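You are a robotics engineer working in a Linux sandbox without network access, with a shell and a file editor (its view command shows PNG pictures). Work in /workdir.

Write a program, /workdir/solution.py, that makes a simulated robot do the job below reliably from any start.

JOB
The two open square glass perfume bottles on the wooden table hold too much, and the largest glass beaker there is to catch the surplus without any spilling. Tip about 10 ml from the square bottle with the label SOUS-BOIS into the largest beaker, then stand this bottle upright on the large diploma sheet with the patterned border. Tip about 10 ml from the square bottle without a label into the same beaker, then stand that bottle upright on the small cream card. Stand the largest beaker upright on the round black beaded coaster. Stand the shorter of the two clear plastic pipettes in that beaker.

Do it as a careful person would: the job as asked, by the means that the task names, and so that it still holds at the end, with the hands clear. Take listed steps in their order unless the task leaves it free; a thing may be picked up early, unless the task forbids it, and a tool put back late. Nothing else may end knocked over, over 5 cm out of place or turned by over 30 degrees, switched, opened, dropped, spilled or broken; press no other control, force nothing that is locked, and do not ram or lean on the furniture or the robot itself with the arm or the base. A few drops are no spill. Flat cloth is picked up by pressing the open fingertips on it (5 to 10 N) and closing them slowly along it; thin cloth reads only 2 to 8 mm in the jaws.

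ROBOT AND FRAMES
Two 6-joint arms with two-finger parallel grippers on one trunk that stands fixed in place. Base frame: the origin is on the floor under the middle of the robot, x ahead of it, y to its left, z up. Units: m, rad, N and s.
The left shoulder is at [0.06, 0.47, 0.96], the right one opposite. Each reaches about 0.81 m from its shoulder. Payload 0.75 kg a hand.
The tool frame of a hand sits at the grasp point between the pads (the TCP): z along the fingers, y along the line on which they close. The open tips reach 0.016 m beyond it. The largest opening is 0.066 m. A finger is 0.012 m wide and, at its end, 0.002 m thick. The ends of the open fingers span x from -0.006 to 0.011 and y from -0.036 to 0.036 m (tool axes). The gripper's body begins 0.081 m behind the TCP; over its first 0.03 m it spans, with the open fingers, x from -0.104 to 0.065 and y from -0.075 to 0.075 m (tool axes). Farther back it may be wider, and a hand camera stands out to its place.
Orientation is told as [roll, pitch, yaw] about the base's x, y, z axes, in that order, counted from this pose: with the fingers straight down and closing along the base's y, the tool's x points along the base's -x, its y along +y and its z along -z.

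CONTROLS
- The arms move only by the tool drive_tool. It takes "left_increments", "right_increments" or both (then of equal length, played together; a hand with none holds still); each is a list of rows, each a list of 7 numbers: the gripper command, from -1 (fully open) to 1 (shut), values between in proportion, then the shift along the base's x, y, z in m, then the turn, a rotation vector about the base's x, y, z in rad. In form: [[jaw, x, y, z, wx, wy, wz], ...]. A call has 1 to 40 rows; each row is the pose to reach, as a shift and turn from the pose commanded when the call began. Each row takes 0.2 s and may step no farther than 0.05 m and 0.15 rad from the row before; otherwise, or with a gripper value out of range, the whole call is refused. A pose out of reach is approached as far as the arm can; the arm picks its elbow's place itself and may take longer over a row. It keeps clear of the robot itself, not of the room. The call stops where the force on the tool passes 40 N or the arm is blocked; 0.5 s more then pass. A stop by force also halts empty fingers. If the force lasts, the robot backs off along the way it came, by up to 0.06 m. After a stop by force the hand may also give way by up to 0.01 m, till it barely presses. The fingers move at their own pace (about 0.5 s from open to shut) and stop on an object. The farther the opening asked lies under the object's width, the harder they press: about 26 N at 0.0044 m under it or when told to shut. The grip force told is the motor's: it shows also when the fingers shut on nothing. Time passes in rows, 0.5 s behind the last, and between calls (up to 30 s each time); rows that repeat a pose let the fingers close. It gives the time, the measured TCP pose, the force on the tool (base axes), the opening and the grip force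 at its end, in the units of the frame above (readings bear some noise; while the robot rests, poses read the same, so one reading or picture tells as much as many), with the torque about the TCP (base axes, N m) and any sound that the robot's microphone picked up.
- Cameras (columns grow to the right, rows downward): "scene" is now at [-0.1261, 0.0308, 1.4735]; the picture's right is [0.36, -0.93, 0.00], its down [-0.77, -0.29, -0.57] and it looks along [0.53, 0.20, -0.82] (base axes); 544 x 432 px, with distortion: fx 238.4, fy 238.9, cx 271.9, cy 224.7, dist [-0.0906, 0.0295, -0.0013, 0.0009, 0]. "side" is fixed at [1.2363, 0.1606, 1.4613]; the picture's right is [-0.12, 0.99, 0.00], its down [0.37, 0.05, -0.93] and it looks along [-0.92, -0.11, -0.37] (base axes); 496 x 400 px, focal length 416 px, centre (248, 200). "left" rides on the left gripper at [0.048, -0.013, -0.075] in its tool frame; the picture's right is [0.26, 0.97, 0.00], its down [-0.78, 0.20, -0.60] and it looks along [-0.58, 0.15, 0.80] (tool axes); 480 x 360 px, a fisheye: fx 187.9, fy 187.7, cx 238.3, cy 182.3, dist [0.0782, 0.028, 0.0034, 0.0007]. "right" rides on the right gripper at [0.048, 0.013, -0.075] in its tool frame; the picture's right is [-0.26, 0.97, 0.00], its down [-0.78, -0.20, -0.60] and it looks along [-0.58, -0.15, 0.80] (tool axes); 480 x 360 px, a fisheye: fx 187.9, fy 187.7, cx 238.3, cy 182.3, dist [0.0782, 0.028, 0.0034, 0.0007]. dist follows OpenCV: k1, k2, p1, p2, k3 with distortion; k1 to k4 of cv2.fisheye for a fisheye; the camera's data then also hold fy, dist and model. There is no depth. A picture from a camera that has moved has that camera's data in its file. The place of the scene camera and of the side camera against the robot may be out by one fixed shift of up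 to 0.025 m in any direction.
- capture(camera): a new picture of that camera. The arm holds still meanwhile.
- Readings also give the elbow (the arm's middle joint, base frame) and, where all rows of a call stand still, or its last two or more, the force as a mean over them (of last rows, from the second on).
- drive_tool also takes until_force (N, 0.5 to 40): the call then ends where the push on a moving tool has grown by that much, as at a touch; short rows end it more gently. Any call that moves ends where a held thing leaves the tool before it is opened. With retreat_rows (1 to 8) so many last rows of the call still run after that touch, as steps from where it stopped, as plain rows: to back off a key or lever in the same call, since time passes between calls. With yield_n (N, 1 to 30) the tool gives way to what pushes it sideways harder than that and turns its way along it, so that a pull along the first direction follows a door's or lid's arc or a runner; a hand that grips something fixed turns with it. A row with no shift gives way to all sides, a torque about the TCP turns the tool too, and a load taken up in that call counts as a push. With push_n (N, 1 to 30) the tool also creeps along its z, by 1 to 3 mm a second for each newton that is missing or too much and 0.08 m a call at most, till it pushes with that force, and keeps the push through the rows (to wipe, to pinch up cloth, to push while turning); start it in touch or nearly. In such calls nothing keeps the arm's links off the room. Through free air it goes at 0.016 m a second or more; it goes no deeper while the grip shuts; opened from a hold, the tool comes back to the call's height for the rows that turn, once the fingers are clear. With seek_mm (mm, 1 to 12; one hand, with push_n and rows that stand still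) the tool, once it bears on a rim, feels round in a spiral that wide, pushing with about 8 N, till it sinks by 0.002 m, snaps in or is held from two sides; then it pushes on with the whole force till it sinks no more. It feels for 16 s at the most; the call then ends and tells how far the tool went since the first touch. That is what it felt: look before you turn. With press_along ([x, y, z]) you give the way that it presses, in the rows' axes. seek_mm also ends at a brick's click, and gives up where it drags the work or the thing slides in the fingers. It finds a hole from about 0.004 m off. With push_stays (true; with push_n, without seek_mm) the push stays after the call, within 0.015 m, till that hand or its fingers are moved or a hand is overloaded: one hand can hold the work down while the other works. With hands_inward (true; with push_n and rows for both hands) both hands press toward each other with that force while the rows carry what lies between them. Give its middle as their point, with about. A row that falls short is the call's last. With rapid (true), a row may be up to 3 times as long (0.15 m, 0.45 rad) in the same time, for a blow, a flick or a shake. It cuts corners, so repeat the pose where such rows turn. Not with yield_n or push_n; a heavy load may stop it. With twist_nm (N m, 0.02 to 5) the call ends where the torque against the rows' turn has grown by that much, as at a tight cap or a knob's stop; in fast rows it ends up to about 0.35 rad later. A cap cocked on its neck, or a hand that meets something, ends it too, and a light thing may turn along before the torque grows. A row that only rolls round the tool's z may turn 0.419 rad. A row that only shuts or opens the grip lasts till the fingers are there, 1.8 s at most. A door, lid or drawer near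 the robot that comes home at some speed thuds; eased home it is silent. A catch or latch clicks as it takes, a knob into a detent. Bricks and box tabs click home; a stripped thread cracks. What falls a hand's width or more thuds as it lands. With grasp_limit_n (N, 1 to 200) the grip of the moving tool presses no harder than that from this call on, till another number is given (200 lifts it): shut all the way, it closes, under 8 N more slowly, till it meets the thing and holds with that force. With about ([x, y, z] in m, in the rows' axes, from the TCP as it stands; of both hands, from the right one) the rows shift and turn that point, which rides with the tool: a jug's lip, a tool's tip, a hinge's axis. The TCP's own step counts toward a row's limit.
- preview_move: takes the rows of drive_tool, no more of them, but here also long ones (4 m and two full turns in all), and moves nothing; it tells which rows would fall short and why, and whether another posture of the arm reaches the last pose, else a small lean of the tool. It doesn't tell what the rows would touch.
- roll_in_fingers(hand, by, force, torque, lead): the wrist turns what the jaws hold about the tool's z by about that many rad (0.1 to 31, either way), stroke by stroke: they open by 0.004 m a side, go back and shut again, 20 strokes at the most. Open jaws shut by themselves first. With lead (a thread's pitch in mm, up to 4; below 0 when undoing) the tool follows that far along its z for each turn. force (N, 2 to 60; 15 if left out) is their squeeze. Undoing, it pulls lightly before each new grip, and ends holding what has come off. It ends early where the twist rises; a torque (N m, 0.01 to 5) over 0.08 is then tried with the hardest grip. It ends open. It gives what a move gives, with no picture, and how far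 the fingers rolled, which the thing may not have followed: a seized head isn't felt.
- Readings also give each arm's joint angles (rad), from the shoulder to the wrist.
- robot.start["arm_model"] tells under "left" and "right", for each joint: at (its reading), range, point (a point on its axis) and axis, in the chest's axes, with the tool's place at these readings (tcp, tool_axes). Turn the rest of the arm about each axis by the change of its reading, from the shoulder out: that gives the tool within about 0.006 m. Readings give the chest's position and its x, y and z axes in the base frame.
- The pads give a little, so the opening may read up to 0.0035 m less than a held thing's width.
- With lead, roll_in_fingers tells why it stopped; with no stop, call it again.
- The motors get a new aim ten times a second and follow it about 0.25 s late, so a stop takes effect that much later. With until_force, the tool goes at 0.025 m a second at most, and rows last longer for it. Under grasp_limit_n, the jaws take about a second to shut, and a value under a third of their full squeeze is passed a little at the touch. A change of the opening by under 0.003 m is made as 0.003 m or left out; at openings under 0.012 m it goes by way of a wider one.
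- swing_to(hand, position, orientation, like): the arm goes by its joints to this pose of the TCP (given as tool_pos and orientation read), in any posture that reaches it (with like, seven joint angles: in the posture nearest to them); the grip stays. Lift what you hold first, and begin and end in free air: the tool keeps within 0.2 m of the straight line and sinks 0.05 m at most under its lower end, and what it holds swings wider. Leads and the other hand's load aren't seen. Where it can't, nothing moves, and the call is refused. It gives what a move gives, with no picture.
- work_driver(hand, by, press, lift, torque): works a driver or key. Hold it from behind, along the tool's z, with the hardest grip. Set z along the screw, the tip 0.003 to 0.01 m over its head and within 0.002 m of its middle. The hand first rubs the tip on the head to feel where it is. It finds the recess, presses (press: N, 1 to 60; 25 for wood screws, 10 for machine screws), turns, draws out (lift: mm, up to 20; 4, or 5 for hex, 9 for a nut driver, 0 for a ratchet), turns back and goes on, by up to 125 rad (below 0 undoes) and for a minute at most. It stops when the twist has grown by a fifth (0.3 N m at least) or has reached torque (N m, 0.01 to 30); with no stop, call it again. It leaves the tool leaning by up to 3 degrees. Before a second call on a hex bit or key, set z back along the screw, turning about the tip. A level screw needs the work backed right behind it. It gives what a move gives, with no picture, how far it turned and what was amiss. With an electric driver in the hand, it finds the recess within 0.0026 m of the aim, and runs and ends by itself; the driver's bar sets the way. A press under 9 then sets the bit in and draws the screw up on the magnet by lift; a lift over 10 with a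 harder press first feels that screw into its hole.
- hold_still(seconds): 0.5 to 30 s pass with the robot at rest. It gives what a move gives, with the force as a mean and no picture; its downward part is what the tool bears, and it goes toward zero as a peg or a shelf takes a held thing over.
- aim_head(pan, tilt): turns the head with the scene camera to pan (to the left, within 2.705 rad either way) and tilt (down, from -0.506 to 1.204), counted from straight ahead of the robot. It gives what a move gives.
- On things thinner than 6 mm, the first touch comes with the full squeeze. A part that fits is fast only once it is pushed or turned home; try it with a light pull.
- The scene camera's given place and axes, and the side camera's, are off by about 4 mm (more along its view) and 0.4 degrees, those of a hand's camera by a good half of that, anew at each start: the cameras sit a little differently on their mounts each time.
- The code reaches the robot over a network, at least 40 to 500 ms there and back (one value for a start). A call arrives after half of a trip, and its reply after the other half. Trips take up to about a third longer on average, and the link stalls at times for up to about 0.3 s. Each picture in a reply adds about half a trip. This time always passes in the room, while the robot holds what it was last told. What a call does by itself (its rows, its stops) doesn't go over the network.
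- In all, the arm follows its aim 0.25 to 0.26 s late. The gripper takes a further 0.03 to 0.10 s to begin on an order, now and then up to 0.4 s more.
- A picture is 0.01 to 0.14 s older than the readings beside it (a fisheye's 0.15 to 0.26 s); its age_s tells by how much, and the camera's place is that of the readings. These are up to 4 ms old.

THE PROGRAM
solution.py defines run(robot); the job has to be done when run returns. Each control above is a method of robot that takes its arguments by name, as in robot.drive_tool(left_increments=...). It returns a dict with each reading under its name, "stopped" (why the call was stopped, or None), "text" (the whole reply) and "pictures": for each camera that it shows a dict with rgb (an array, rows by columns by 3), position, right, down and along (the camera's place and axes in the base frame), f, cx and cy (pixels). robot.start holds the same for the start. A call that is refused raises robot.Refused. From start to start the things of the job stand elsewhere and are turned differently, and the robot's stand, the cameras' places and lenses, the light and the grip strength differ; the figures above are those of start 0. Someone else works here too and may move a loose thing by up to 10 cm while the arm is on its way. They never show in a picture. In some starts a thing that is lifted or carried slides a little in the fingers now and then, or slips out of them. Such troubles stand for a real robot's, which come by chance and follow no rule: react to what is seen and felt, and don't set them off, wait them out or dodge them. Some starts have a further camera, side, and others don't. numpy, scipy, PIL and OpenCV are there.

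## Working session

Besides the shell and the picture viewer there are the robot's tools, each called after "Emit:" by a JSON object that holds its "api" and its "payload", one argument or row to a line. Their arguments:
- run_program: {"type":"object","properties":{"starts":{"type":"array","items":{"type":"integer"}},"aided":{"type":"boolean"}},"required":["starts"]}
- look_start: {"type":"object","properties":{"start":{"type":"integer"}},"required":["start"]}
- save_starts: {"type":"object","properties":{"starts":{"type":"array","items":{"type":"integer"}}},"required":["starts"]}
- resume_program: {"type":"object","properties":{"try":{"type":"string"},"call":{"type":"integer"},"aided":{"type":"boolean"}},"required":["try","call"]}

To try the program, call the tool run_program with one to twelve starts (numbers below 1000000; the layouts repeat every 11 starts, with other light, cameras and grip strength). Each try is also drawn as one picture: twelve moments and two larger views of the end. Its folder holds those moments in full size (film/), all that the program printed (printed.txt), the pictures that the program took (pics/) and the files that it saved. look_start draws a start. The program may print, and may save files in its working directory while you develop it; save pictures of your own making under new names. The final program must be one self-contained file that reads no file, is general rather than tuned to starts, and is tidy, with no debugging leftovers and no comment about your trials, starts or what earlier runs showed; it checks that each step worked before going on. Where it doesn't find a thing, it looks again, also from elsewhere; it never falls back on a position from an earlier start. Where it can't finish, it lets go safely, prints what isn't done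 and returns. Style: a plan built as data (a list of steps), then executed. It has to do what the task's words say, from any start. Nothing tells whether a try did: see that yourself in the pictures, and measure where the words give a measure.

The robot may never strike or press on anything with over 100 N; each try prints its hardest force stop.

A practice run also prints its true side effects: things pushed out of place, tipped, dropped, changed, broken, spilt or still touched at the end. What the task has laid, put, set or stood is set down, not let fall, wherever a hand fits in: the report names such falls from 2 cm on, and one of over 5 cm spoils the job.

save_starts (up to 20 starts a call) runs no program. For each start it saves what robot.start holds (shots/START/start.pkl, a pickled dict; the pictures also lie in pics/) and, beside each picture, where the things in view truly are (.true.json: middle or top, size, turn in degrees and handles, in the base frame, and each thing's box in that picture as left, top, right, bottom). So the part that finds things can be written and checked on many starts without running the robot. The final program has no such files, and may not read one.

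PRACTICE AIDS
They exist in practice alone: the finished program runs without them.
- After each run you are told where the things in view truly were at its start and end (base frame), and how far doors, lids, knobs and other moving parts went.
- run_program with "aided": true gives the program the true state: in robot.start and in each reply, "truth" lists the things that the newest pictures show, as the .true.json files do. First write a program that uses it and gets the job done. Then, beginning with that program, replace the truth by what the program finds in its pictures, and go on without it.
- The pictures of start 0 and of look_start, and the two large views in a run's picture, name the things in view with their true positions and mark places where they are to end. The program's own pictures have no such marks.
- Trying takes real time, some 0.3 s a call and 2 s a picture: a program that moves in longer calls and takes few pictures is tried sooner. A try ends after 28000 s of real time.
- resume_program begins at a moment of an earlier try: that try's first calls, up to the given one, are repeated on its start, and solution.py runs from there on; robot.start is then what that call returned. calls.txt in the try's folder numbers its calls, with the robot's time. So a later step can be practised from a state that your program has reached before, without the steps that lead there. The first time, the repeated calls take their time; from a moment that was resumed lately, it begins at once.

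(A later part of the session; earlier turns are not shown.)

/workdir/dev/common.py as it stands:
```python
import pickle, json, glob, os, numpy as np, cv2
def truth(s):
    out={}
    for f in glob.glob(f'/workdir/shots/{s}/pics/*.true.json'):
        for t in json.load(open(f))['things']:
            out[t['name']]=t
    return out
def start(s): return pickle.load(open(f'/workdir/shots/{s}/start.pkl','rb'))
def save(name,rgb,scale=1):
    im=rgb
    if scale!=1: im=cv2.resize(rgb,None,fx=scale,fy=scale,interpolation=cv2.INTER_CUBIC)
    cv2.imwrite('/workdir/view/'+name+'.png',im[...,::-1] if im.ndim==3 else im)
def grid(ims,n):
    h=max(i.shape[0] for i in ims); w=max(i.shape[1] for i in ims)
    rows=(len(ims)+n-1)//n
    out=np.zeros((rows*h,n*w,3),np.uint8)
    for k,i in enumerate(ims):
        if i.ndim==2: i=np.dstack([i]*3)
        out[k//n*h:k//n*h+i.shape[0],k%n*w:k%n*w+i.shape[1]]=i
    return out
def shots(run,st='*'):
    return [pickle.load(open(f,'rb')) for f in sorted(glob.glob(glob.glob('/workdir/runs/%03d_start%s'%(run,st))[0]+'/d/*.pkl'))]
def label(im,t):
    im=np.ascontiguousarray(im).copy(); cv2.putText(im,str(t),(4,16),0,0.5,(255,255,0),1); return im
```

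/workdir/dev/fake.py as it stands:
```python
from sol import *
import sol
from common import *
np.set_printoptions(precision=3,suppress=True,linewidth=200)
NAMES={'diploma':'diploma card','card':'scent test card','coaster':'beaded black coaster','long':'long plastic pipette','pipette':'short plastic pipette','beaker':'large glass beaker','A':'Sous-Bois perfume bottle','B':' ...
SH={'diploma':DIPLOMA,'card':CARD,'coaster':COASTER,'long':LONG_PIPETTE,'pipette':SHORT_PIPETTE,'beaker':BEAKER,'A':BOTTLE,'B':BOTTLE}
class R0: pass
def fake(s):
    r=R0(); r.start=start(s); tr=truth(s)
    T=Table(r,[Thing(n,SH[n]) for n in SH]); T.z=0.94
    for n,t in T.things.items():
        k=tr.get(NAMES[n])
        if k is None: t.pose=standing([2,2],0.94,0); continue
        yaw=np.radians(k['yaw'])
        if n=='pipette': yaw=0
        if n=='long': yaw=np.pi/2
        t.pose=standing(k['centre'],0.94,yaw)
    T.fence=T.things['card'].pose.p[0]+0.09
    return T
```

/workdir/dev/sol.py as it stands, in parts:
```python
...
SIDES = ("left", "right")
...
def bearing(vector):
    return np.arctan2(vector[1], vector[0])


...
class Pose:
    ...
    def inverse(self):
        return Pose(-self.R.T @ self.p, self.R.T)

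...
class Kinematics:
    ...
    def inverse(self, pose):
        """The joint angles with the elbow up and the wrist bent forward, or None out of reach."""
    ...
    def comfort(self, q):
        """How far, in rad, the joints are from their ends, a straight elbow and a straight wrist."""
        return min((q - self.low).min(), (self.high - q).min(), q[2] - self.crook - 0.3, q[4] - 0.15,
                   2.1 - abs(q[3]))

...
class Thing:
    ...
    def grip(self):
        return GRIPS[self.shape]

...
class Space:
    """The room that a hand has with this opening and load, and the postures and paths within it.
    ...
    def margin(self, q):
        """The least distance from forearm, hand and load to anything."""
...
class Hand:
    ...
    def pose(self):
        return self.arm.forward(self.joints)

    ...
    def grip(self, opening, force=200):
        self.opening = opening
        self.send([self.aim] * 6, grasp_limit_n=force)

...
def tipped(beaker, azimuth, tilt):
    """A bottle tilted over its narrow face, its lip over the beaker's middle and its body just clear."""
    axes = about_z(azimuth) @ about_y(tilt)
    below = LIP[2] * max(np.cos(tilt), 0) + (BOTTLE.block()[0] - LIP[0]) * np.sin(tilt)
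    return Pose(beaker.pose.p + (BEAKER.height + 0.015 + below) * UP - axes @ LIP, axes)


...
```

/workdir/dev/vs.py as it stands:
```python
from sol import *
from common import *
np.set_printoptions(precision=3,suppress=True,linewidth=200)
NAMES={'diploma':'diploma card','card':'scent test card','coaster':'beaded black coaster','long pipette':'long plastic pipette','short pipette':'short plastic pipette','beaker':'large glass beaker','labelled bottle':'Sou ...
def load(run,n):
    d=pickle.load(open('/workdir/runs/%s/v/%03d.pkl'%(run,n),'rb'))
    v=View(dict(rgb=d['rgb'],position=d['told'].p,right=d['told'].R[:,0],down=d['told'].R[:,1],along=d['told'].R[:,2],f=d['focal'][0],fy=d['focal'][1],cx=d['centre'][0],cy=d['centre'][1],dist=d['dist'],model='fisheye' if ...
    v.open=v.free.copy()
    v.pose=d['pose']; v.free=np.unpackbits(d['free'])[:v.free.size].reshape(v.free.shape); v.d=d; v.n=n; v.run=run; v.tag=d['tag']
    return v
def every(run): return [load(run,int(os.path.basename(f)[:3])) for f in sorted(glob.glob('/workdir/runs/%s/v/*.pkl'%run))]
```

```bash
cd /workdir/runs; for d in 013_*; do echo "== $d $(tail -1 $d/log.txt)"; grep -E "GAUGE|Trou|Error|File|took|STOPPED|Not done|  find" $d/log.txt | cut -c1-130 | sed -E 's/ +/ /g' | head -40; done
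```

```text
== 013_start0 [ 259   689 2556]  end
[ 50 170 655] took with left pitch 70 gap 0.0338 [-0.001 0. 0.039]
[ 61 197 763] GAUGE 31.6 labelled bottle poured 0.0
[ 71 224 940] GAUGE 20.4 labelled bottle poured 11.1
[ 96 285 1169] took with left pitch 65 gap 0.0335 [-0. 0. 0.036]
[ 107 306 1281] GAUGE 35.8 plain bottle poured 0.0
[ 108 306 1290] find beaker
[ 114 325 1384] Trouble there is no way for the left arm
[ 114 325 1384] Trouble there is no way for the left arm
[ 114 325 1384] Trouble there is no way for the left arm
[ 137 378 1625] took with left pitch 65 gap 0.0335 [-0. 0. 0.038]
[ 147 395 1711] GAUGE 35.7 plain bottle poured 0.0
[ 148 395 1726] find beaker
[ 154 415 1813] Trouble there is no way for the left arm
[ 154 415 1813] Trouble there is no way for the left arm
[ 154 415 1813] Trouble there is no way for the left arm
[ 166 448 1942] GAUGE 36.2 plain bottle poured -0.4
[ 176 471 2092] GAUGE 26.2 plain bottle poured 9.6
[ 200 527 2218] took with left pitch 70 gap 0.005 [-0.019 0.029 0.082]
[ 218 560 2294] find plain bottle
[ 234 617 2403] took with left pitch 65 gap 0.0115 [-0.057 0. 0.019]
== 013_start1 [  94   299 1271]  end
[ 48 186 688] took with right pitch 50 gap 0.0335 [-0.002 0. 0.037]
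[ 58 206 765] GAUGE 32.8 labelled bottle poured 0.0
[ 68 230 944] GAUGE 24.6 labelled bottle poured 8.2
[ 78 255 1096] GAUGE 23.2 labelled bottle poured 9.6
[ 78 255 1098] Trouble there is no way for the right arm
[ 78 255 1098] Trouble there is no way for the right arm
[ 80 261 1121] Trouble there is no way for the right arm
[ 80 261 1121] Trouble there is no way for the right arm
[ 82 266 1141] Trouble there is no way for the right arm
[ 82 266 1141] Trouble there is no way for the right arm
[ 84 272 1164] Trouble there is no way for the right arm
[ 84 272 1164] Trouble there is no way for the right arm
[ 86 278 1190] Trouble there is no way for the right arm
[ 86 278 1190] Trouble there is no way for the right arm
[ 88 284 1213] Trouble there is no way for the right arm
[ 88 284 1213] Trouble there is no way for the right arm
[ 90 289 1230] Trouble there is no way for the right arm
[ 90 289 1230] Trouble there is no way for the right arm
[ 90 289 1232] Trouble there is no way for the right arm
[ 92 295 1255] Trouble there is no way for the right arm
[ 94 299 1271] Trouble there is no way for the right arm
Not done: stand labelled bottle -> diploma
Not done: pour plain bottle -> beaker
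Not done: stand plain bottle -> card
Not done: stand beaker -> coaster
Not done: insert short pipette -> beaker
== 013_start10 [ 307   730 2717]  end
[ 53 170 652] took with left pitch 50 gap 0.0336 [-0.001 0. 0.039]
[ 73 217 830] took with right pitch 70 gap 0.0336 [-0. 0. 0.039]
[ 83 232 889] GAUGE 29.5 labelled bottle poured 0.0
[ 93 255 1058] GAUGE 15.3 labelled bottle poured 14.2
[ 116 310 1316] took with left pitch 50 gap 0.0336 [0.001 0. 0.039]
[ 142 365 1542] took with left pitch 50 gap 0.0336 [0.001 0. 0.037]
[ 155 399 1717] find plain bottle
[ 165 434 1891] Trouble the plain bottle isn't where it was
[ 165 434 1891] Trouble the plain bottle isn't where it was
[ 175 454 1980] took with right pitch 70 gap 0.0336 [-0.001 0. 0.038]
[ 185 470 2053] GAUGE 40.1 plain bottle poured 0.0
[ 195 490 2156] GAUGE 12.4 plain bottle poured 27.8
[ 219 545 2305] took with left pitch 50 gap 0.0336 [-0. 0. 0.039]
[ 246 596 2432] took with left pitch 70 gap 0.0034 [-0.027 0.022 0.08 ]
[ 276 650 2543] took with left pitch 54 gap 0.0116 [-0.056 0. 0.021]
[ 279 657 2561] find plain bottle
== 013_start2 [ 358  1126 4612]  end
[ 56 191 644] took with right pitch 55 gap 0.0336 [0. 0. 0.036]
[ 57 195 691] STOPPED stopped in row 9 (right hand): the held thing left the tool; the commanded pose is now the measured o
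[ 57 195 691] Trouble the right arm stopped: stopped in row 9 (right hand): the held thing left the tool; the commanded pos
[ 63 202 763] find labelled bottle
[ 107 342 1567] Trouble the labelled bottle can't be found
[ 107 342 1567] Trouble the labelled bottle can't be found
[ 107 342 1567] Trouble the labelled bottle can't be found
[ 113 358 1660] find labelled bottle
[ 157 499 2264] Trouble the labelled bottle can't be found
[ 157 499 2264] Trouble the labelled bottle can't be found
[ 157 499 2264] Trouble the labelled bottle can't be found
[ 163 514 2327] find labelled bottle
[ 207 657 2840] Trouble the labelled bottle can't be found
[ 207 657 2840] Trouble the labelled bottle can't be found
[ 207 657 2840] Trouble the labelled bottle can't be found
[ 213 673 2889] find labelled bottle
[ 257 813 3403] Trouble the labelled bottle can't be found
[ 257 813 3403] Trouble the labelled bottle can't be found
[ 257 813 3403] Trouble the labelled bottle can't be found
[ 263 828 3463] find labelled bottle
[ 307 966 3993] Trouble the labelled bottle can't be found
[ 307 966 3993] Trouble the labelled bottle can't be found
[ 307 966 3993] Trouble the labelled bottle can't be found
[ 313 981 4042] find labelled bottle
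[ 357 1119 4586] Trouble the labelled bottle can't be found
[ 357 1119 4586] Trouble the labelled bottle can't be found
[ 357 1119 4586] Trouble the labelled bottle can't be found
Not done: pour labelled bottle -> beaker
Not done: stand labelled bottle -> diploma
Not done: pour plain bottle -> beaker
Not done: stand plain bottle -> card
Not done: stand beaker -> coaster
Not done: insert short pipette -> beaker
== 013_start3 [ 206   579 2110]  end
[ 50 172 594] took with right pitch 35 gap 0.0332 [0.001 0. 0.037]
[ 62 204 712] GAUGE 32.1 labelled bottle poured 0.0
[ 72 228 870] GAUGE 23.1 labelled bottle poured 9.0
[ 96 288 1048] took with right pitch 40 gap 0.0335 [-0.002 0. 0.037]
[ 108 319 1163] GAUGE 32.3 plain bottle poured 0.0
[ 118 341 1353] GAUGE 22.1 plain bottle poured 10.2
[ 118 341 1353] Trouble there is no way for the right arm
[ 118 341 1353] Trouble there is no way for the right arm
[ 146 419 1662] took with right pitch 90 gap 0.004 [0.017 0.03 0.082]
[ 169 476 1857] took with right pitch 65 gap 0.0115 [-0.058 0. 0.019]
[ 184 513 1991] find beaker
[ 194 540 2047] Trouble the beaker isn't where it was
== 013_start4 [ 190   522 2120]  end
[ 49 175 641] took with left pitch 70 gap 0.0336 [0. 0. 0.038]
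[ 61 210 775] GAUGE 32.3 labelled bottle poured 0.0
[ 71 236 941] GAUGE 22.9 labelled bottle poured 9.4
[ 95 296 1166] took with left pitch 70 gap 0.0336 [0.002 0. 0.038]
[ 106 322 1292] GAUGE 35.8 plain bottle poured 0.0
[ 116 343 1484] GAUGE 23.9 plain bottle poured 11.9
[ 116 343 1484] Trouble there is no way for the left arm
[ 116 343 1484] Trouble there is no way for the left arm
[ 142 405 1741] took with left pitch 70 gap 0.0048 [-0.018 0.03 0.08 ]
[ 166 453 1910] took with left pitch 65 gap 0.0116 [-0.057 0. 0.018]
== 013_start5 [ 301   808 2822]  end
[ 50 175 514] took with left pitch 50 gap 0.0335 [0. 0. 0.037]
[ 71 234 731] took with right pitch 35 gap 0.0335 [-0.001 0. 0.036]
[ 81 254 814] GAUGE 32.0 labelled bottle poured 0.0
[ 91 278 988] GAUGE 22.0 labelled bottle poured 10.0
[ 113 340 1256] took with left pitch 50 gap 0.0335 [0. 0. 0.037]
[ 138 398 1498] took with left pitch 60 gap 0.0337 [0. 0. 0.036]
[ 165 466 1824] took with right pitch 34 gap 0.0334 [0.001 0. 0.039]
[ 175 484 1911] GAUGE 37.7 plain bottle poured 0.0
[ 185 507 2084] GAUGE 26.7 plain bottle poured 11.0
[ 209 570 2287] took with left pitch 50 gap 0.0335 [-0.001 0. 0.04 ]
[ 236 640 2441] took with left pitch 60 gap 0.0063 [-0.035 -0.001 0.083]
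[ 253 674 2528] find plain bottle
[ 269 731 2629] took with left pitch 65 gap 0.0116 [-0.058 0. 0.019]
[ 273 742 2656] find plain bottle
== 013_start6 [ 211   567 2128]  end
[ 53 189 626] took with right pitch 45 gap 0.0336 [0. 0. 0.039]
[ 64 212 717] GAUGE 32.4 labelled bottle poured 0.0
[ 74 235 877] GAUGE 22.7 labelled bottle poured 9.8
[ 74 235 878] Trouble there is no way for the right arm
[ 74 235 878] Trouble there is no way for the right arm
[ 76 239 890] Trouble there is no way for the right arm
[ 76 239 890] Trouble there is no way for the right arm
[ 78 241 899] Trouble there is no way for the right arm
[ 78 241 899] Trouble there is no way for the right arm
[ 107 304 1139] took with right pitch 40 gap 0.0336 [-0.001 0. 0.037]
[ 119 334 1291] GAUGE 39.1 plain bottle poured 0.0
[ 129 356 1466] GAUGE 28.6 plain bottle poured 10.5
[ 156 428 1752] took with right pitch 90 gap 0.004 [0.017 0.03 0.08 ]
[ 180 478 1920] took with right pitch 65 gap 0.0116 [-0.058 0. 0.018]
[ 197 515 2041] find beaker
== 013_start7 [ 229   601 2292]  end
[ 50 168 649] took with left pitch 50 gap 0.0335 [0.001 0. 0.038]
[ 72 221 850] took with right pitch 40 gap 0.0332 [0. 0. 0.037]
[ 83 246 933] GAUGE 32.1 labelled bottle poured 0.0
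[ 93 268 1084] GAUGE 23.2 labelled bottle poured 8.9
[ 123 329 1334] took with right pitch 40 gap 0.0335 [0.001 0. 0.044]
[ 135 361 1485] GAUGE 40.2 plain bottle poured 0.0
[ 145 380 1653] GAUGE 29.3 plain bottle poured 10.9
[ 145 380 1653] Trouble there is no way for the right arm
[ 145 380 1653] Trouble there is no way for the right arm
[ 147 386 1675] Trouble there is no way for the right arm
[ 147 386 1675] Trouble there is no way for the right arm
[ 173 454 1938] took with right pitch 90 gap 0.0038 [0.017 0.03 0.082]
[ 196 505 2102] took with right pitch 65 gap 0.0115 [-0.057 0. 0.019]
[ 212 542 2191] find beaker
== 013_start8 [  78   233  825]  end
[ 49 166 588] took with left pitch 70 gap 0.0336 [-0.001 0. 0.038]
[ 61 199 710] GAUGE 32.6 labelled bottle poured 0.0
[ 62 199 721] Trouble the labelled bottle can't be tipped far enough
[ 62 199 721] Trouble the labelled bottle can't be tipped far enough
[ 64 205 730] Trouble there is no way for the left arm
[ 64 205 730] Trouble there is no way for the left arm
[ 66 208 741] Trouble there is no way for the left arm
[ 66 208 741] Trouble there is no way for the left arm
[ 68 212 751] Trouble there is no way for the left arm
[ 68 212 751] Trouble there is no way for the left arm
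[ 70 215 763] Trouble there is no way for the left arm
[ 70 215 763] Trouble there is no way for the left arm
[ 72 219 774] Trouble there is no way for the left arm
[ 72 219 774] Trouble there is no way for the left arm
[ 74 222 785] Trouble there is no way for the left arm
[ 74 222 785] Trouble there is no way for the left arm
[ 74 222 788] Trouble there is no way for the left arm
[ 76 228 810] Trouble there is no way for the left arm
[ 78 233 825] Trouble there is no way for the left arm
Not done: pour labelled bottle -> beaker
Not done: stand labelled bottle -> diploma
Not done: pour plain bottle -> beaker
Not done: stand plain bottle -> card
Not done: stand beaker -> coaster
Not done: insert short pipette -> beaker
== 013_start9 [ 142   415 1438]  end
[ 48 174 568] took with left pitch 50 gap 0.0335 [-0.001 0. 0.038]
[ 67 222 758] took with right pitch 70 gap 0.0335 [-0.001 0. 0.038]
[ 77 240 837] GAUGE 29.9 labelled bottle poured 0.0
[ 78 240 848] Trouble the labelled bottle can't be tipped far enough
[ 78 240 848] Trouble the labelled bottle can't be tipped far enough
[ 80 247 857] Trouble there is no way for the right arm
[ 80 247 857] Trouble there is no way for the right arm
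[ 82 250 867] Trouble there is no way for the right arm
[ 82 250 867] Trouble there is no way for the right arm
[ 84 254 875] Trouble there is no way for the right arm
[ 84 254 875] Trouble there is no way for the right arm
[ 106 302 1043] took with right pitch 70 gap 0.0335 [-0.001 0. 0.038]
[ 111 317 1095] STOPPED stopped in row 3 (right hand): the force on the tool passed its limit at 40 N (the readings are from 
[ 111 317 1095] Trouble the right arm stopped: stopped in row 3 (right hand): the force on the tool passed its limit at 40 N 
[ 116 323 1121] find short pipette
[ 126 359 1241] find beaker
[ 136 394 1365] Trouble the short pipette isn't where it was
[ 138 398 1383] Trouble there is no way for the right arm
[ 138 398 1385] Trouble there is no place for the labelled bottle
[ 140 410 1421] Trouble there is no place for the labelled bottle
[ 142 415 1438] Trouble there is no place for the labelled bottle
Not done: pour labelled bottle -> beaker
Not done: stand labelled bottle -> diploma
Not done: pour plain bottle -> beaker
Not done: stand plain bottle -> card
Not done: stand beaker -> coaster
Not done: insert short pipette -> beaker
```

```bash
cd /workdir/runs; sed -n '/STEP/,/find labelled/p' 013_start2/log.txt | head -40 | cut -c1-420; sed -n 50,60p 013_start2/calls.txt | cut -c1-250; echo; grep -A40 "^\[  84" 013_start9/log.txt | grep -v presence | cut -c1-400 | head -60
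```

```text
[  39   111  468]  STEP Step(action='tell apart', thing='labelled bottle', target='plain bottle', millilitres=0)
[  39   111  468]  read_labels labelled bottle plain bottle
[  42   154  548]    look 0 left [ 0.373 -0.063  1.062] 
[  45   165  573]    look 1 right [ 0.268 -0.157  1.071] 
[  47   173  592]    look 2 right [ 0.409 -0.099  1.064] 
[  47   173  592]    z 0.9388 fence 0.641 [('diploma', array([0.454, 0.068]), 2), ('card', array([ 0.572, -0.233]), 91), ('coaster', array([ 0.453, -0.245]), 2), ('long pipette', array([0.571, 0.159]), -88), ('short pipette', array([ 0.496, -0.394]), 0), ('beaker', array([ 0.481, -0.347]), 87), ('labelled bottle', array([ 0.364, -0.094]), 97), ('plain bottle', array([ 0.466, -0.132]), 67)]
[  47   173  592]  checkpoint step0 call 47
[  47   173  592]  STEP Step(action='pour', thing='labelled bottle', target='beaker', millilitres=10)
[  47   173  592]  pour
[  47   173  593]    take labelled bottle
[  49   177  605]      look 3 right [ 0.377 -0.128  1.097] 
[  50   177  610]      presence ['diploma'] fit 0.82 share 1.00 off [ 3. -6.]
[  50   177  610]      presence ['coaster'] fit 0.76 share 0.82 off [-3. -5.]
[  50   177  610]      presence ['labelled bottle'] fit 0.54 share 1.00 off [ 1. -3.]
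[  50   177  610]      presence ['plain bottle'] fit 0.55 share 1.00 off [-1. -3.]
[  53   186  626]      slide right  [ 0.1 -1.6  7. ] [ 0.7 -0.9  0.3] F [4. 1. 7.]
[  54   187  628]      slide right True [-1.2  0.2 -1.6] [-0.1  0.3 -0.2] F [-13. -10.  -2.]
[  56   191  644]      slide right  [ -0.8   1.  -12.9] [-1.   1.2 -0.2] F [ -2.   1. -12.]
[  56   191  644]      took with right pitch 55 gap 0.0336 [0.    0.    0.036]
[  57   195  691]    STOPPED stopped in row 9 (right hand): the held thing left the tool; the commanded pose is now the measured one clock: 194.7
left_tool_pos: [0.2978, 0.4686, 1.1615]
left_orientation: [-0.007, -0.017, -0.003]
left_ft_force: [-1.9, -0.2, -2.9]
left_torque: [0.02, -0.28, 0.0]
left_finger_gap: 0.066
left_finger_force: 0.1
left_joint angles: [0.002, -0.356, 0.0, 1.59, 0.007, 1.892, -0.002]
left_elbow: [0.011, 0.4699, 1.2621]
right_tool_pos: [0.3469, -0.1159, 1.0719]
right_orientation: [0.03, -0.621, 1.686]
right
[  57   195  691]    Trouble the right arm stopped: stopped in row 9 (right hand): the held thing left the tool; the commanded pose is now the measured one
Setback: the right arm stopped: stopped in row 9 (right hand): the held thing left the tool; the commanded pose is now the measured one.
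[  57   195  691]  recover
[  60   199  733]  pour
[  60   199  733]    take labelled bottle
[  62   202  755]      look 5 right [ 0.358 -0.141  1.097] 
[  63   202  762]      presence ['diploma'] fit 0.84 share 1.00 off [ 3. -6.]
[  63   202  763]      presence ['coaster'] fit 0.79 share 0.78 off [-3. -5.]
[  63   202  763]      presence ['labelled bottle'] fit -0.07 share 1.00 off [ 196. -377.]
50 177.9 s capture
51 180.8 s drive_tool
52 182.5 s drive_tool
53 185.5 s drive_tool
54 186.8 s drive_tool
55 189.0 s drive_tool
56 191.3 s drive_tool
57 194.7 s drive_tool
58 195.9 s hold_still
59 197.1 s hold_still
60 199.3 s drive_tool

[  84   254  875]  pour
[  84   254  875]    relaying labelled bottle
[  84   254  875]    set_down right
[  84   254  875]      Trouble there is no way for the right arm
[  84   254  875]    Trouble there is no way for the right arm
Setback: there is no way for the right arm.
[  84   254  875]  recover
[  86   257  884]  pour
[  86   257  884]    relaying labelled bottle
[  86   257  884]    set_down right
[  88   266  917]      look 12 right [ 0.25  -0.218  1.117] held err [-1. -0.  1.] tilt 6.4 true 6 yaw -14 true 166.0 gap 0.0335
[  91   273  938]      slide right True [-0.1  0.1  1.6] [0.3 0.  0.1] F [1. 2. 6.]
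[  92   274  942]      slide right True [-0.4  0.   1.2] [0.2 0.  0.1] F [2. 3. 6.]
[  93   276  946]      slide right True [-0.2 -0.3  1.6] [ 0.2  0.  -0. ] F [2. 2. 6.]
[  94   277  950]      slide right True [-0.3  0.   1.2] [ 0.2  0.  -0. ] F [0. 3. 6.]
[  95   279  955]      slide right True [0.3 0.1 4.7] [ 0.2 -0.3  0.2] F [ 1.  8. 14.]
[  97   285  978]      slide right  [ 0.9  0.6 -4. ] [-0.4 -0.1 -0.3] F [  2.  -1. -10.]
[  97   285  978]      set [('short pipette', array([ 0.389, -0.048,  0.94 ]), -1), ('beaker', array([0.376, 0.001, 0.94 ]), -99), ('labelled bottle', array([ 0.292, -0.096,  0.94 ]), 0), ('plain bottle', array([0.387, 0.249, 0.94 ]), 103)]
[  97   285  978]    take labelled bottle
[  99   287  989]      look 14 right [ 0.259 -0.108  1.104] 
[ 103   294 1017]      slide right False [-0.9  0.   0.7] [0.2 0.1 0.1] F [ -6. -11.  -5.]
[ 104   297 1028]      slide right  [-0.6 -0.4  0.3] [ 0.2 -0.  -0.1] F [0. 3. 8.]
[ 106   302 1043]      slide right  [  0.9  -0.  -10.1] [-1.4  0.5 -0.1] F [ -1.   0. -12.]
[ 106   302 1043]      took with right pitch 70 gap 0.0335 [-0.001  0.     0.038]
[ 108   311 1073]    look 16 right [ 0.279 -0.061  1.127] held err [-0. -1.  0.] tilt 33.2 true 33 yaw -90 true 91.0 gap 0.0335
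[ 111   317 1095]    STOPPED stopped in row 3 (right hand): the force on the tool passed its limit at 40 N (the readings are from after the stop); the commanded pose is now the measured one clock: 317.2
left_tool_pos: [0.2936, 0.4699, 1.1693]
left_orientation: [-0.003, -0.038, -0.006]
left_ft_force: [0.1, 0.1, 0.3]
left_torque: [0.01, -0.03, 0.01]
left_finger_gap: 0.0525
left_finger_force: 0.0
left_joint angles: [-0.003, -0.374, 0.0, 1.576, 0.005, 1.901, -0.009]
left_elbow: [0.0059, 0.4701, 1.261]
right_tool_pos: [0.3798, 0.0288, 1.0831]
right_orientation: [-0.017, 0.515, -1.574]
```

View /workdir/runs/013_start2/film.png

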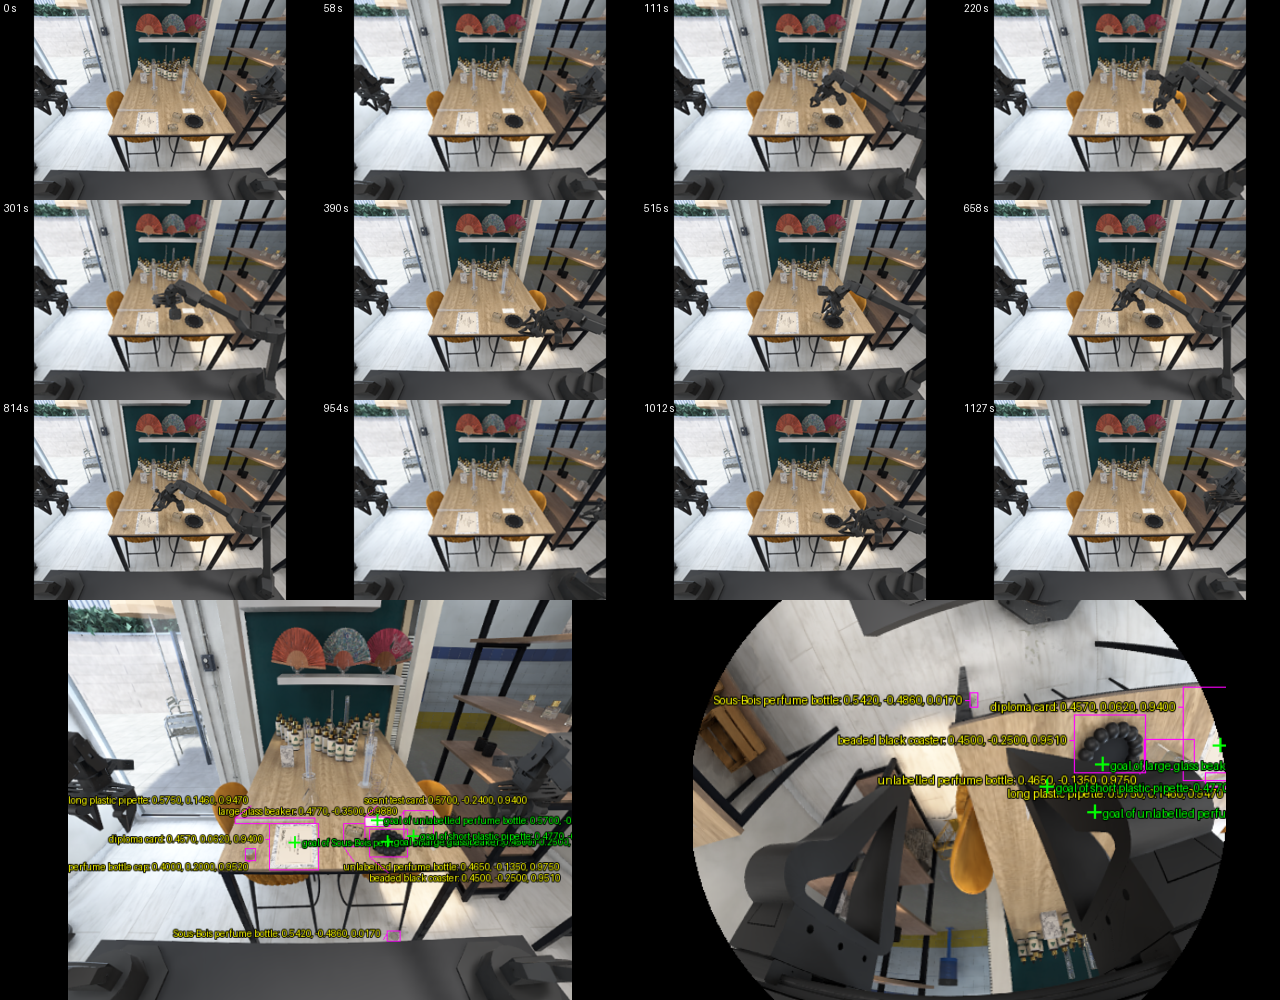

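```bash
cd /workdir/runs; for s in 0 1 3 4 5 6 7 8 9 10; do echo "== $s"; grep -E "hold fit|reached|took with.*0.033" 013_start$s/log.txt | sed -E 's/ +/ /g; s/^\[ ?([0-9]+) [0-9]+ [0-9]+\]/\1/; s/gap.*//' | awk '/took/{printf "\n%s", $0; next}{printf " | %s", $0}' | sed -E 's/[0-9]+ hold fit //g; s/change //g; s/[0-9]+ reached/R/g' | grep "|"; done
```

```text
== 0
50 took with left pitch 70  | 0.69 [-0.4 0.7 0.5 0.1 0.4 -0.6] ml [31.9 31.6 30.8] | R 101.7 | 0.68 [-0.1 0. -0. -0.1 0.2 -0.2] ml [21. 20.4 20.2]
96 took with left pitch 65  | 0.58 [ 2.6 0.5 0.7 -0.2 0.1 0.2] ml [35.8 35.8 35.2]
137 took with left pitch 65  | 0.62 [ 0.1 0.6 0.5 -0. 0.1 -0. ] ml [36.2 35.7 35.3] | 0.62 [ 0. 0. 0.1 0. 0.2 -0.1] ml [36.4 36.2 35.5] | R 97.2 | 0.62 [ 0. -0. -0.3 0.1 0.1 -0.1] ml [26.3 26.2 25.6]
== 1
48 took with right pitch 50  | 0.51 [ 1.4 -0.8 2.5 0. 1.1 0.4] ml [33. 32.8 32.2] | R 101.3 | 0.60 [ 0.1 0. 0. -0.1 0.1 0.1] ml [24.6 24.3 24.7] | R 102.5 | 0.60 [ 0. 0.1 -0. -0.1 -0. 0.1] ml [23.1 23.2 23.3]
== 3
50 took with right pitch 35  | 0.77 [-0.6 -1.2 0.2 -0. -0.1 0.1] ml [31.7 32.1 32.6] | R 102.3 | 0.78 [ 0.1 0. 0. 0. -0.1 0. ] ml [21.7 23.1 23.6]
96 took with right pitch 40  | 0.69 [ 1.3 -1. 0.1 -0.2 -0.2 0.1] ml [32.3 32.3 32.9] | R 101.8 | 0.68 [ 0.1 -0.1 -0. 0. -0.1 0. ] ml [20.8 22.1 22.5]
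== 4
49 took with left pitch 70  | 0.64 [-3. 0.6 -0.1 -0.1 0.3 -0.1] ml [33.2 32.3 31. ] | R 100.8 | 0.68 [ 0. -0.1 -0.1 -0.2 0.3 -0.1] ml [23.7 22.9 21.8]
95 took with left pitch 70  | 0.65 [-2.5 0.2 -0.2 0.2 -0.2 -0.1] ml [36.7 35.8 34.9] | R 97.1 | 0.68 [-0.1 0.1 -0. 0.1 -0.2 0.2] ml [24.8 23.9 23.2]
== 5
71 took with right pitch 35  | 0.65 [-1.2 0.5 -0.2 -0.3 -0.2 0.1] ml [31.3 32. 32.1] | R 102.2 | 0.66 [ 0. 0.1 0.1 -0.1 -0.2 -0.1] ml [19.1 22. 23.3]
165 took with right pitch 34  | 0.65 [-1.9 0.4 -0.1 0.1 -0.1 0. ] ml [37.4 37.7 37.9] | R 96.2 | 0.66 [-0.2 0.1 0.1 -0. -0.2 0.1] ml [26.5 27. 26.7]
== 6
53 took with right pitch 45  | 0.53 [ 3.4 -0. 1.8 -0.3 -0.5 0.4] ml [32.4 32.4 32.6] | R 101.5 | 0.58 [-0. -0. -0. -0. -0. -0.1] ml [21.7 22.7 22.7]
107 took with right pitch 40  | 0.64 [ 1. 0.1 1.9 0.1 -0. -0. ] ml [39.6 39.1 19.7] | R 94.7 | 0.66 [ 0.1 -0. 0.1 0.2 -0.1 -0.1] ml [28.2 28.6 29.4]
== 7
72 took with right pitch 40  | 0.62 [-0.2 1. 2.1 -0.1 -0.1 -0.1] ml [31.9 32.1 32.3] | R 101.8 | 0.64 [-0.1 -0.1 0.1 0. -0.2 0.1] ml [22.3 23.2 23.3]
123 took with right pitch 40  | 0.60 [ 0.7 1.1 1.8 -0.3 -0.1 -0.1] ml [40.6 40.2 39.8] | R 93.2 | 0.60 [ 0. -0. 0. -0.2 -0.1 -0.1] ml [29.3 29.1 29.7]
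== 8
49 took with left pitch 70  | 0.50 [ 4.2 0.4 -4.7 -0. 0.9 0.7] ml [33.6 32.6 31.6]
== 9
67 took with right pitch 70  | 0.50 [ 3.5 0. -2.6 -0.2 1.4 -0.4] ml [29.9 30.1 29.4]
== 10
73 took with right pitch 70  | 0.54 [ 3. 1.2 0.9 -0.3 0.2 0.1] ml [29.5 29.7 29.1] | R 104.1 | 0.61 [ 0.3 0.1 -0. -0. 0.2 -0.3] ml [18.7 4.1 15.3]
175 took with right pitch 70  | 0.57 [ 0.6 1.4 -0.3 -0.2 0.4 -0.3] ml [40.1 40.1 13.1] | R 92.5 | 0.61 [ 0.1 0. -0.1 -0.3 0.3 -0.2] ml [27.9 3.4 12.4]
```

```bash
cd /workdir/runs; for s in 0 3 4 5 6 7 9 10; do echo "== $s"; grep -E -B9 "\] +find " 013_start$s/log.txt | grep -E "find|presence|look" | sed -E 's/ +/ /g' | awk '/look/{l=$0; next} /presence/{p[++n]=$0; next} /find/{print l; name=$NF; if($(NF-1)!="find") name=$(NF-1)" "$NF; for(i=1;i<=n;i++) if(index(p[i],name)||index(p[i],"[]")) print p[i]; n=0}' | cut -c1-150; done
```

```text
== 0
[ 107 306 1280] look 21 left [0.438 0.023 1.093] held err [-2. -3. -2.] tilt 61.1 true 61 yaw 105 true 105.0 gap 0.0335
[ 100 296 1228] presence ['beaker'] fit 0.57 share 1.00 off [-2. -4.]
[ 108 306 1290] presence ['beaker'] fit 0.30 share 0.76 off [-2. -4.]
[ 108 306 1290] presence [] fit 0.38 share 1.00 off None
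[ 147 395 1708] look 34 left [0.437 0.025 1.094] held err [-1. -5. 0.] tilt 61.1 true 61 yaw 105 true 104.0 gap 0.0335
[ 140 384 1659] presence ['beaker'] fit 0.59 share 1.00 off [-2. -4.]
[ 148 395 1725] presence ['beaker'] fit 0.31 share 0.78 off [-2. -4.]
[ 148 395 1726] presence [] fit 0.41 share 1.00 off None
[ 217 560 2291] look 58 left [0.398 0.033 1.082] 
[ 215 555 2282] presence ['plain bottle'] fit 0.31 share 0.92 off [-1. -5.]
[ 218 560 2294] presence ['plain bottle'] fit 0.20 share 0.67 off [-1. -5.]
== 3
[ 183 513 1986] look 40 right [ 0.274 -0.074 1.163] 
[ 184 513 1991] presence ['beaker'] fit 0.52 share 1.00 off [-2. -5.]
[ 184 513 1991] presence [] fit 0.62 share 1.00 off None
== 4
== 5
[ 252 674 2525] look 53 left [0.391 0.025 1.076] 
[ 250 668 2516] presence ['plain bottle'] fit 0.46 share 1.00 off [1. 3.]
[ 253 674 2528] presence ['plain bottle'] fit 0.20 share 0.49 off [1. 3.]
[ 272 742 2653] look 60 left [0.281 0.143 1.088] held err [1. 3. 1.] tilt 92.2 true 92 yaw 75 true -15.0 gap 0.0116
[ 273 742 2656] presence ['plain bottle'] fit 0.18 share 0.58 off [-0. 3.]
== 6
[ 196 515 2038] look 41 right [ 0.329 -0.139 1.164] 
[ 197 515 2041] presence ['beaker'] fit 0.45 share 1.00 off [3. 1.]
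[ 197 515 2041] presence [] fit 0.58 share 1.00 off None
== 7
[ 211 542 2188] look 44 right [ 0.282 -0.087 1.164] 
[ 212 542 2190] presence ['beaker'] fit 0.49 share 1.00 off [1. 1.]
[ 212 542 2191] presence [] fit 0.60 share 0.96 off None
== 9
[ 115 323 1117] look 18 right [ 0.281 -0.057 1.116] held err [ 0. -2. -5.] tilt 32.2 true 32 yaw -90 true 90.0 gap 0.0335
[ 116 323 1121] presence ['short pipette'] fit 0.06 share 1.00 off [ 3. -14.]
[ 125 359 1237] look 23 right [ 0.252 -0.069 1.119] held err [ 0. -2. -10.] tilt 16.1 true 18 yaw -88 true 92.0 gap 0.0335
== 10
[ 154 399 1713] look 29 right [ 0.275 -0.101 1.101] 
[ 155 399 1717] presence ['plain bottle'] fit 0.38 share 1.00 off [6. 2.]
[ 155 399 1717] presence [] fit 0.62 share 1.00 off None
[ 278 657 2559] look 63 left [0.242 0.148 1.106] held err [-2. 2. -0.] tilt 81.5 true 80 yaw 45 true -41.0 gap 0.0116
[ 279 657 2561] presence [] fit 0.43 share 1.00 off None
[ 279 657 2561] presence ['plain bottle'] fit 0.17 share 0.32 off [-4. 2.]
```

```bash
cd /workdir/runs; sed -n 106,113p 013_start9/calls.txt; grep -A24 "^\[ 108" 013_start9/log.txt | grep -v "^left\|^right" | cut -c1-200; grep -E "look.*held" 013_start9/log.txt | head -9 | cut -c1-170;  grep -E "look.*held" 013_start8/log.txt | head -5 | cut -c1-170; grep -B12 "took with" 013_start8/log.txt | grep -E "slide|labelled"; ls 013_start9 013_start9/film
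```

```text
106 302.1 s drive_tool
107 310.7 s drive_tool
108 311.1 s capture
109 311.7 s capture
110 315.7 s drive_tool
111 317.2 s drive_tool
112 318.6 s hold_still
113 319.9 s hold_still
[ 108   311 1073]    look 16 right [ 0.279 -0.061  1.127] held err [-0. -1.  0.] tilt 33.2 true 33 yaw -90 true 91.0 gap 0.0335
[ 109   311 1078]    presence ['card'] fit 0.85 share 1.00 off [ 2. -2.]
[ 109   311 1078]    presence ['coaster'] fit 0.80 share 1.00 off [ 2. -1.]
[ 109   311 1078]    presence ['short pipette'] fit 0.83 share 1.00 off [ 3. -1.]
[ 109   311 1078]    presence ['beaker'] fit 0.56 share 1.00 off [ 1. -1.]
[ 111   317 1095]    STOPPED stopped in row 3 (right hand): the force on the tool passed its limit at 40 N (the readings are from after the stop); the commanded pose is now the measured one clock: 317
rig
[ 111   317 1095]    Trouble the right arm stopped: stopped in row 3 (right hand): the force on the tool passed its limit at 40 N (the readings are from after the stop); the commanded pose is now the 
Setback: the right arm stopped: stopped in row 3 (right hand): the force on the tool passed its limit at 40 N (the readings are from after the stop); the commanded pose is now the measured one.
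[ 111   317 1095]  recover
[ 113   320 1103]  pour
[ 115   323 1117]    look 18 right [ 0.281 -0.057  1.116] held err [ 0. -2. -5.] tilt 32.2 true 32 yaw -90 true 90.0 gap 0.0335
[ 116   323 1121]    presence ['card'] fit 0.85 share 1.00 off [ 2. -2.]
[ 116   323 1121]    presence ['coaster'] fit 0.83 share 1.00 off [ 2. -1.]
[ 116   323 1121]    presence ['short pipette'] fit 0.06 share 1.00 off [  3. -14.]
[  50   178  591]      look 2 left [0.291 0.033 1.107] held err [ 3. -1. -6.] tilt 12.7 true 11 yaw -15 true 165.0 gap 0.0335
[  69   229  785]    look 6 right [ 0.281 -0.058  1.121] held err [-0. -3. -4.] tilt 32.8 true 33 yaw -90 true 90.0 gap 0.0335
[  73   235  812]    look 8 right [0.378 0.032 1.094] held err [ 0. -2. -5.] tilt 50.9 true 51 yaw -90 true 89.0 gap 0.0335
[  75   238  823]    look 9 right [0.376 0.032 1.086] held err [ 0. -2. -5.] tilt 55.2 true 56 yaw -91 true 89.0 gap 0.0335
[  77   240  834]    look 10 right [0.378 0.033 1.095] held err [ 0. -1. -5.] tilt 60.9 true 61 yaw -90 true 89.0 gap 0.0335
[  88   266  917]      look 12 right [ 0.25  -0.218  1.117] held err [-1. -0.  1.] tilt 6.4 true 6 yaw -14 true 166.0 gap 0.0335
[ 108   311 1073]    look 16 right [ 0.279 -0.061  1.127] held err [-0. -1.  0.] tilt 33.2 true 33 yaw -90 true 91.0 gap 0.0335
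[ 115   323 1117]    look 18 right [ 0.281 -0.057  1.116] held err [ 0. -2. -5.] tilt 32.2 true 32 yaw -90 true 90.0 gap 0.0335
[ 119   339 1168]      look 20 right [ 0.473 -0.175  1.113] held err [ 2.  4. -8.] tilt 10.8 true 9 yaw 60 true -120.0 gap 0.0335
[  53   188  659]    look 2 left [ 0.255 -0.023  1.105] held err [ 6.  3. -5.] tilt 43.3 true 42 yaw 135 true 136.0 gap 0.0334
[  57   195  688]    look 4 left [ 0.4   -0.022  1.097] held err [ 7.  5. -6.] tilt 51.0 true 50 yaw 150 true 150.0 gap 0.0334
[  59   197  697]    look 5 left [ 0.402 -0.023  1.085] held err [ 7.  5. -6.] tilt 55.1 true 54 yaw 149 true 150.0 gap 0.0334
[  61   199  708]    look 6 left [ 0.401 -0.022  1.095] held err [ 9.  5. -7.] tilt 60.7 true 60 yaw 150 true 150.0 gap 0.0334
[  39   113  486]  STEP Step(action='pour', thing='labelled bottle', target='beaker', millilitres=10)
[  39   113  487]    take labelled bottle
[  43   152  556]      presence ['labelled bottle'] fit 0.55 share 1.00 off [0. 4.]
[  46   159  568]      slide left False [ 0.  -0.5  0.5] [ 0.1 -0.  -0. ] F [ 3. -7.  7.]
[  47   161  574]      slide left  [-1.1  0.5  0.2] [-0.2  0.2  0.1] F [ 0. -3.  7.]
[  49   166  588]      slide left  [ 1.4  0.3 -3. ] [0.3 0.1 0.4] F [  1.   1. -11.]
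013_start9:
calls.txt
ck
film
film.png
log.txt
pics
printed.txt
solution.py
v

013_start9/film:
00_0s.png
01_37s.png
02_72s.png
03_96s.png
04_116s.png
05_178s.png
06_204s.png
07_244s.png
08_282s.png
09_312s.png
10_381s.png
11_416s.png
```

```bash
cd /workdir/dev; export OMP_NUM_THREADS=1 OPENBLAS_NUM_THREADS=1; cat > t_r1.py <<'E'
from fake import *
from vs import load
T=fake(9); a=T.hands[1].arm; print(a.upper,a.fore,a.tool,a.crook,a.shoulder)
for run,ns in (('013_start9',(8,9,10)),('013_start8',(4,5,6)),('013_start10',range(8,16)),('013_start0',range(4,8)),('013_start3',range(4,8))):
    for n in ns:
        v=load(run,n)
        if 'side' not in v.d: continue
        arm=T.hands[SIDES.index(v.d['side'])].arm; q=arm.inverse(v.d['tool']); print(run,n,v.tag,v.d['tool'].p,'bend %.2f'%(q[2]-arm.crook),q)
for s in (0,8):
  T=fake(s); th=T.things
  for hand in T.hands:
    for hold,_ in th['A'].grip.holds[::1]:
        az=bearing(hand.arm.shoulder-th['beaker'].pose.p); out=[]
        for t in (51,61,70,75,80,90,108):
            q=hand.arm.inverse(tipped(th['beaker'],az,np.radians(t))@hold)
            out.append('  - ' if q is None else '%.2f'%(q[2]-hand.arm.crook))
        sp=Space(T,hand,0.033,th['A'],hold); 
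        print(s,hand.side,round(np.degrees(np.arctan2(-hold.R[2,2],-hold.R[2,0]))),out,q is not None and '%.3f %.2f'%(sp.margin(q),hand.arm.comfort(q)))
E
python t_r1.py
```

```text
0.30582388722923526 0.2999737821877105 0.19970573351809406 0.19610903302287153 [ 0.06 -0.47  0.96]
013_start9 8 gauge [0.378 0.032 1.094] bend 0.39 [0.897 0.644 0.582 0.33  1.482 2.515]
013_start9 9 gauge [0.376 0.032 1.086] bend 0.63 [0.886 0.54  0.822 0.387 1.297 2.454]
013_start9 10 gauge [0.378 0.033 1.095] bend 0.73 [0.864 0.487 0.922 0.477 1.19  2.382]
013_start8 4 gauge [ 0.4   -0.022  1.097] bend 0.43 [-1.052  0.618  0.622  0.263  1.42   2.64 ]
013_start8 5 gauge [ 0.402 -0.023  1.085] bend 0.63 [-1.066  0.538  0.829  0.327  1.249  2.58 ]
013_start8 6 gauge [ 0.401 -0.022  1.095] bend 0.77 [-1.082  0.46   0.964  0.399  1.115  2.519]
013_start10 8 inspect [ 0.283 -0.063  1.122] bend 0.82 [1.017 0.269 1.018 0.119 1.661 2.605]
013_start10 10 gauge [0.383 0.028 1.093] bend 0.41 [0.886 0.635 0.606 0.334 1.468 2.497]
013_start10 11 gauge [0.381 0.03  1.088] bend 0.58 [0.875 0.561 0.778 0.394 1.329 2.446]
013_start10 12 gauge [0.382 0.028 1.094] bend 0.74 [0.852 0.48  0.936 0.478 1.187 2.372]
013_start10 14 gauge [0.38  0.033 1.086] bend 0.35 [0.896 0.677 0.545 0.327 1.508 2.519]
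013_start10 15 gauge [0.38  0.029 1.097] bend 0.58 [0.877 0.548 0.772 0.382 1.331 2.46 ]
013_start0 4 gauge [0.458 0.046 1.099] bend 0.53 [-0.927  0.556  0.723  0.328  1.424  2.502]
013_start0 5 gauge [0.458 0.045 1.085] bend 0.71 [-0.943  0.489  0.908  0.391  1.27   2.437]
013_start0 6 gauge [0.459 0.046 1.096] bend 0.83 [-0.961  0.423  1.025  0.482  1.149  2.372]
013_start3 4 gauge [ 0.406 -0.199  1.094] bend 0.78 [ 0.643  0.354  0.972  0.049  1.87  -2.481]
013_start3 5 gauge [ 0.408 -0.199  1.09 ] bend 0.86 [ 0.668  0.31   1.054 -0.016  1.78  -2.479]
013_start3 6 gauge [ 0.408 -0.2    1.092] bend 0.95 [ 0.687  0.241  1.149 -0.06   1.673 -2.466]
0 left 35 ['  - ', '  - ', '  - ', '  - ', '0.43', '0.84', '1.23'] 0.016 -0.09
0 left 40 ['  - ', '  - ', '  - ', '0.40', '0.64', '0.97', '1.32'] 0.016 -0.09
0 left 45 ['  - ', '  - ', '0.39', '0.63', '0.81', '1.08', '1.40'] 0.016 -0.09
0 left 50 ['  - ', '  - ', '0.62', '0.79', '0.94', '1.18', '1.47'] 0.016 -0.09
0 left 55 ['  - ', '0.43', '0.79', '0.93', '1.06', '1.28', '1.53'] 0.016 -1.04
0 left 60 ['  - ', '0.65', '0.92', '1.05', '1.16', '1.36', '1.58'] 0.016 -1.04
0 left 65 ['0.44', '0.81', '1.04', '1.16', '1.26', '1.43', '1.62'] 0.012 -1.04
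0 left 70 ['0.65', '0.94', '1.15', '1.25', '1.34', '1.49', '1.65'] 0.001 -1.04
0 right 35 ['  - ', '  - ', '  - ', '  - ', '  - ', '  - ', '0.75'] 0.016 -0.09
0 right 40 ['  - ', '  - ', '  - ', '  - ', '  - ', '0.05', '0.87'] 0.016 -0.09
0 right 45 ['  - ', '  - ', '  - ', '  - ', '  - ', '0.47', '0.98'] 0.016 -0.09
0 right 50 ['  - ', '  - ', '  - ', '  - ', '  - ', '0.66', '1.07'] 0.016 -0.09
0 right 55 ['  - ', '  - ', '  - ', '  - ', '0.43', '0.81', '1.14'] 0.016 -0.09
0 right 60 ['  - ', '  - ', '  - ', '0.41', '0.63', '0.92', '1.20'] 0.016 -1.04
0 right 65 ['  - ', '  - ', '0.40', '0.62', '0.78', '1.02', '1.25'] 0.016 -1.04
0 right 70 ['  - ', '  - ', '0.61', '0.77', '0.90', '1.10', '1.28'] 0.012 -1.04
8 left 35 ['  - ', '  - ', '  - ', '  - ', '0.28', '0.77', '1.19'] 0.016 -0.09
8 left 40 ['  - ', '  - ', '  - ', '0.24', '0.55', '0.91', '1.28'] 0.016 -0.09
8 left 45 ['  - ', '  - ', '0.22', '0.54', '0.74', '1.03', '1.35'] 0.016 -0.09
8 left 50 ['  - ', '  - ', '0.53', '0.72', '0.88', '1.14', '1.43'] 0.016 -0.09
8 left 55 ['  - ', '0.29', '0.72', '0.87', '1.01', '1.23', '1.49'] 0.016 -1.04
8 left 60 ['  - ', '0.56', '0.86', '1.00', '1.11', '1.31', '1.54'] 0.016 -1.04
8 left 65 ['0.30', '0.74', '0.99', '1.11', '1.21', '1.39', '1.58'] 0.012 -1.04
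8 left 70 ['0.57', '0.89', '1.10', '1.20', '1.30', '1.45', '1.61'] 0.001 -1.04
8 right 35 ['  - ', '  - ', '  - ', '  - ', '0.27', '0.77', '1.19'] 0.016 -0.09
8 right 40 ['  - ', '  - ', '  - ', '0.24', '0.55', '0.91', '1.27'] 0.016 -0.09
8 right 45 ['  - ', '  - ', '0.21', '0.54', '0.74', '1.03', '1.35'] 0.016 -0.09
8 right 50 ['  - ', '  - ', '0.53', '0.72', '0.88', '1.13', '1.42'] 0.016 -0.09
8 right 55 ['  - ', '0.29', '0.71', '0.87', '1.00', '1.23', '1.49'] 0.016 -1.04
8 right 60 ['  - ', '0.56', '0.86', '1.00', '1.11', '1.31', '1.54'] 0.016 -1.04
8 right 65 ['0.30', '0.74', '0.99', '1.11', '1.21', '1.39', '1.58'] 0.016 -1.04
8 right 70 ['0.57', '0.88', '1.10', '1.20', '1.29', '1.45', '1.61'] 0.012 -1.04
```

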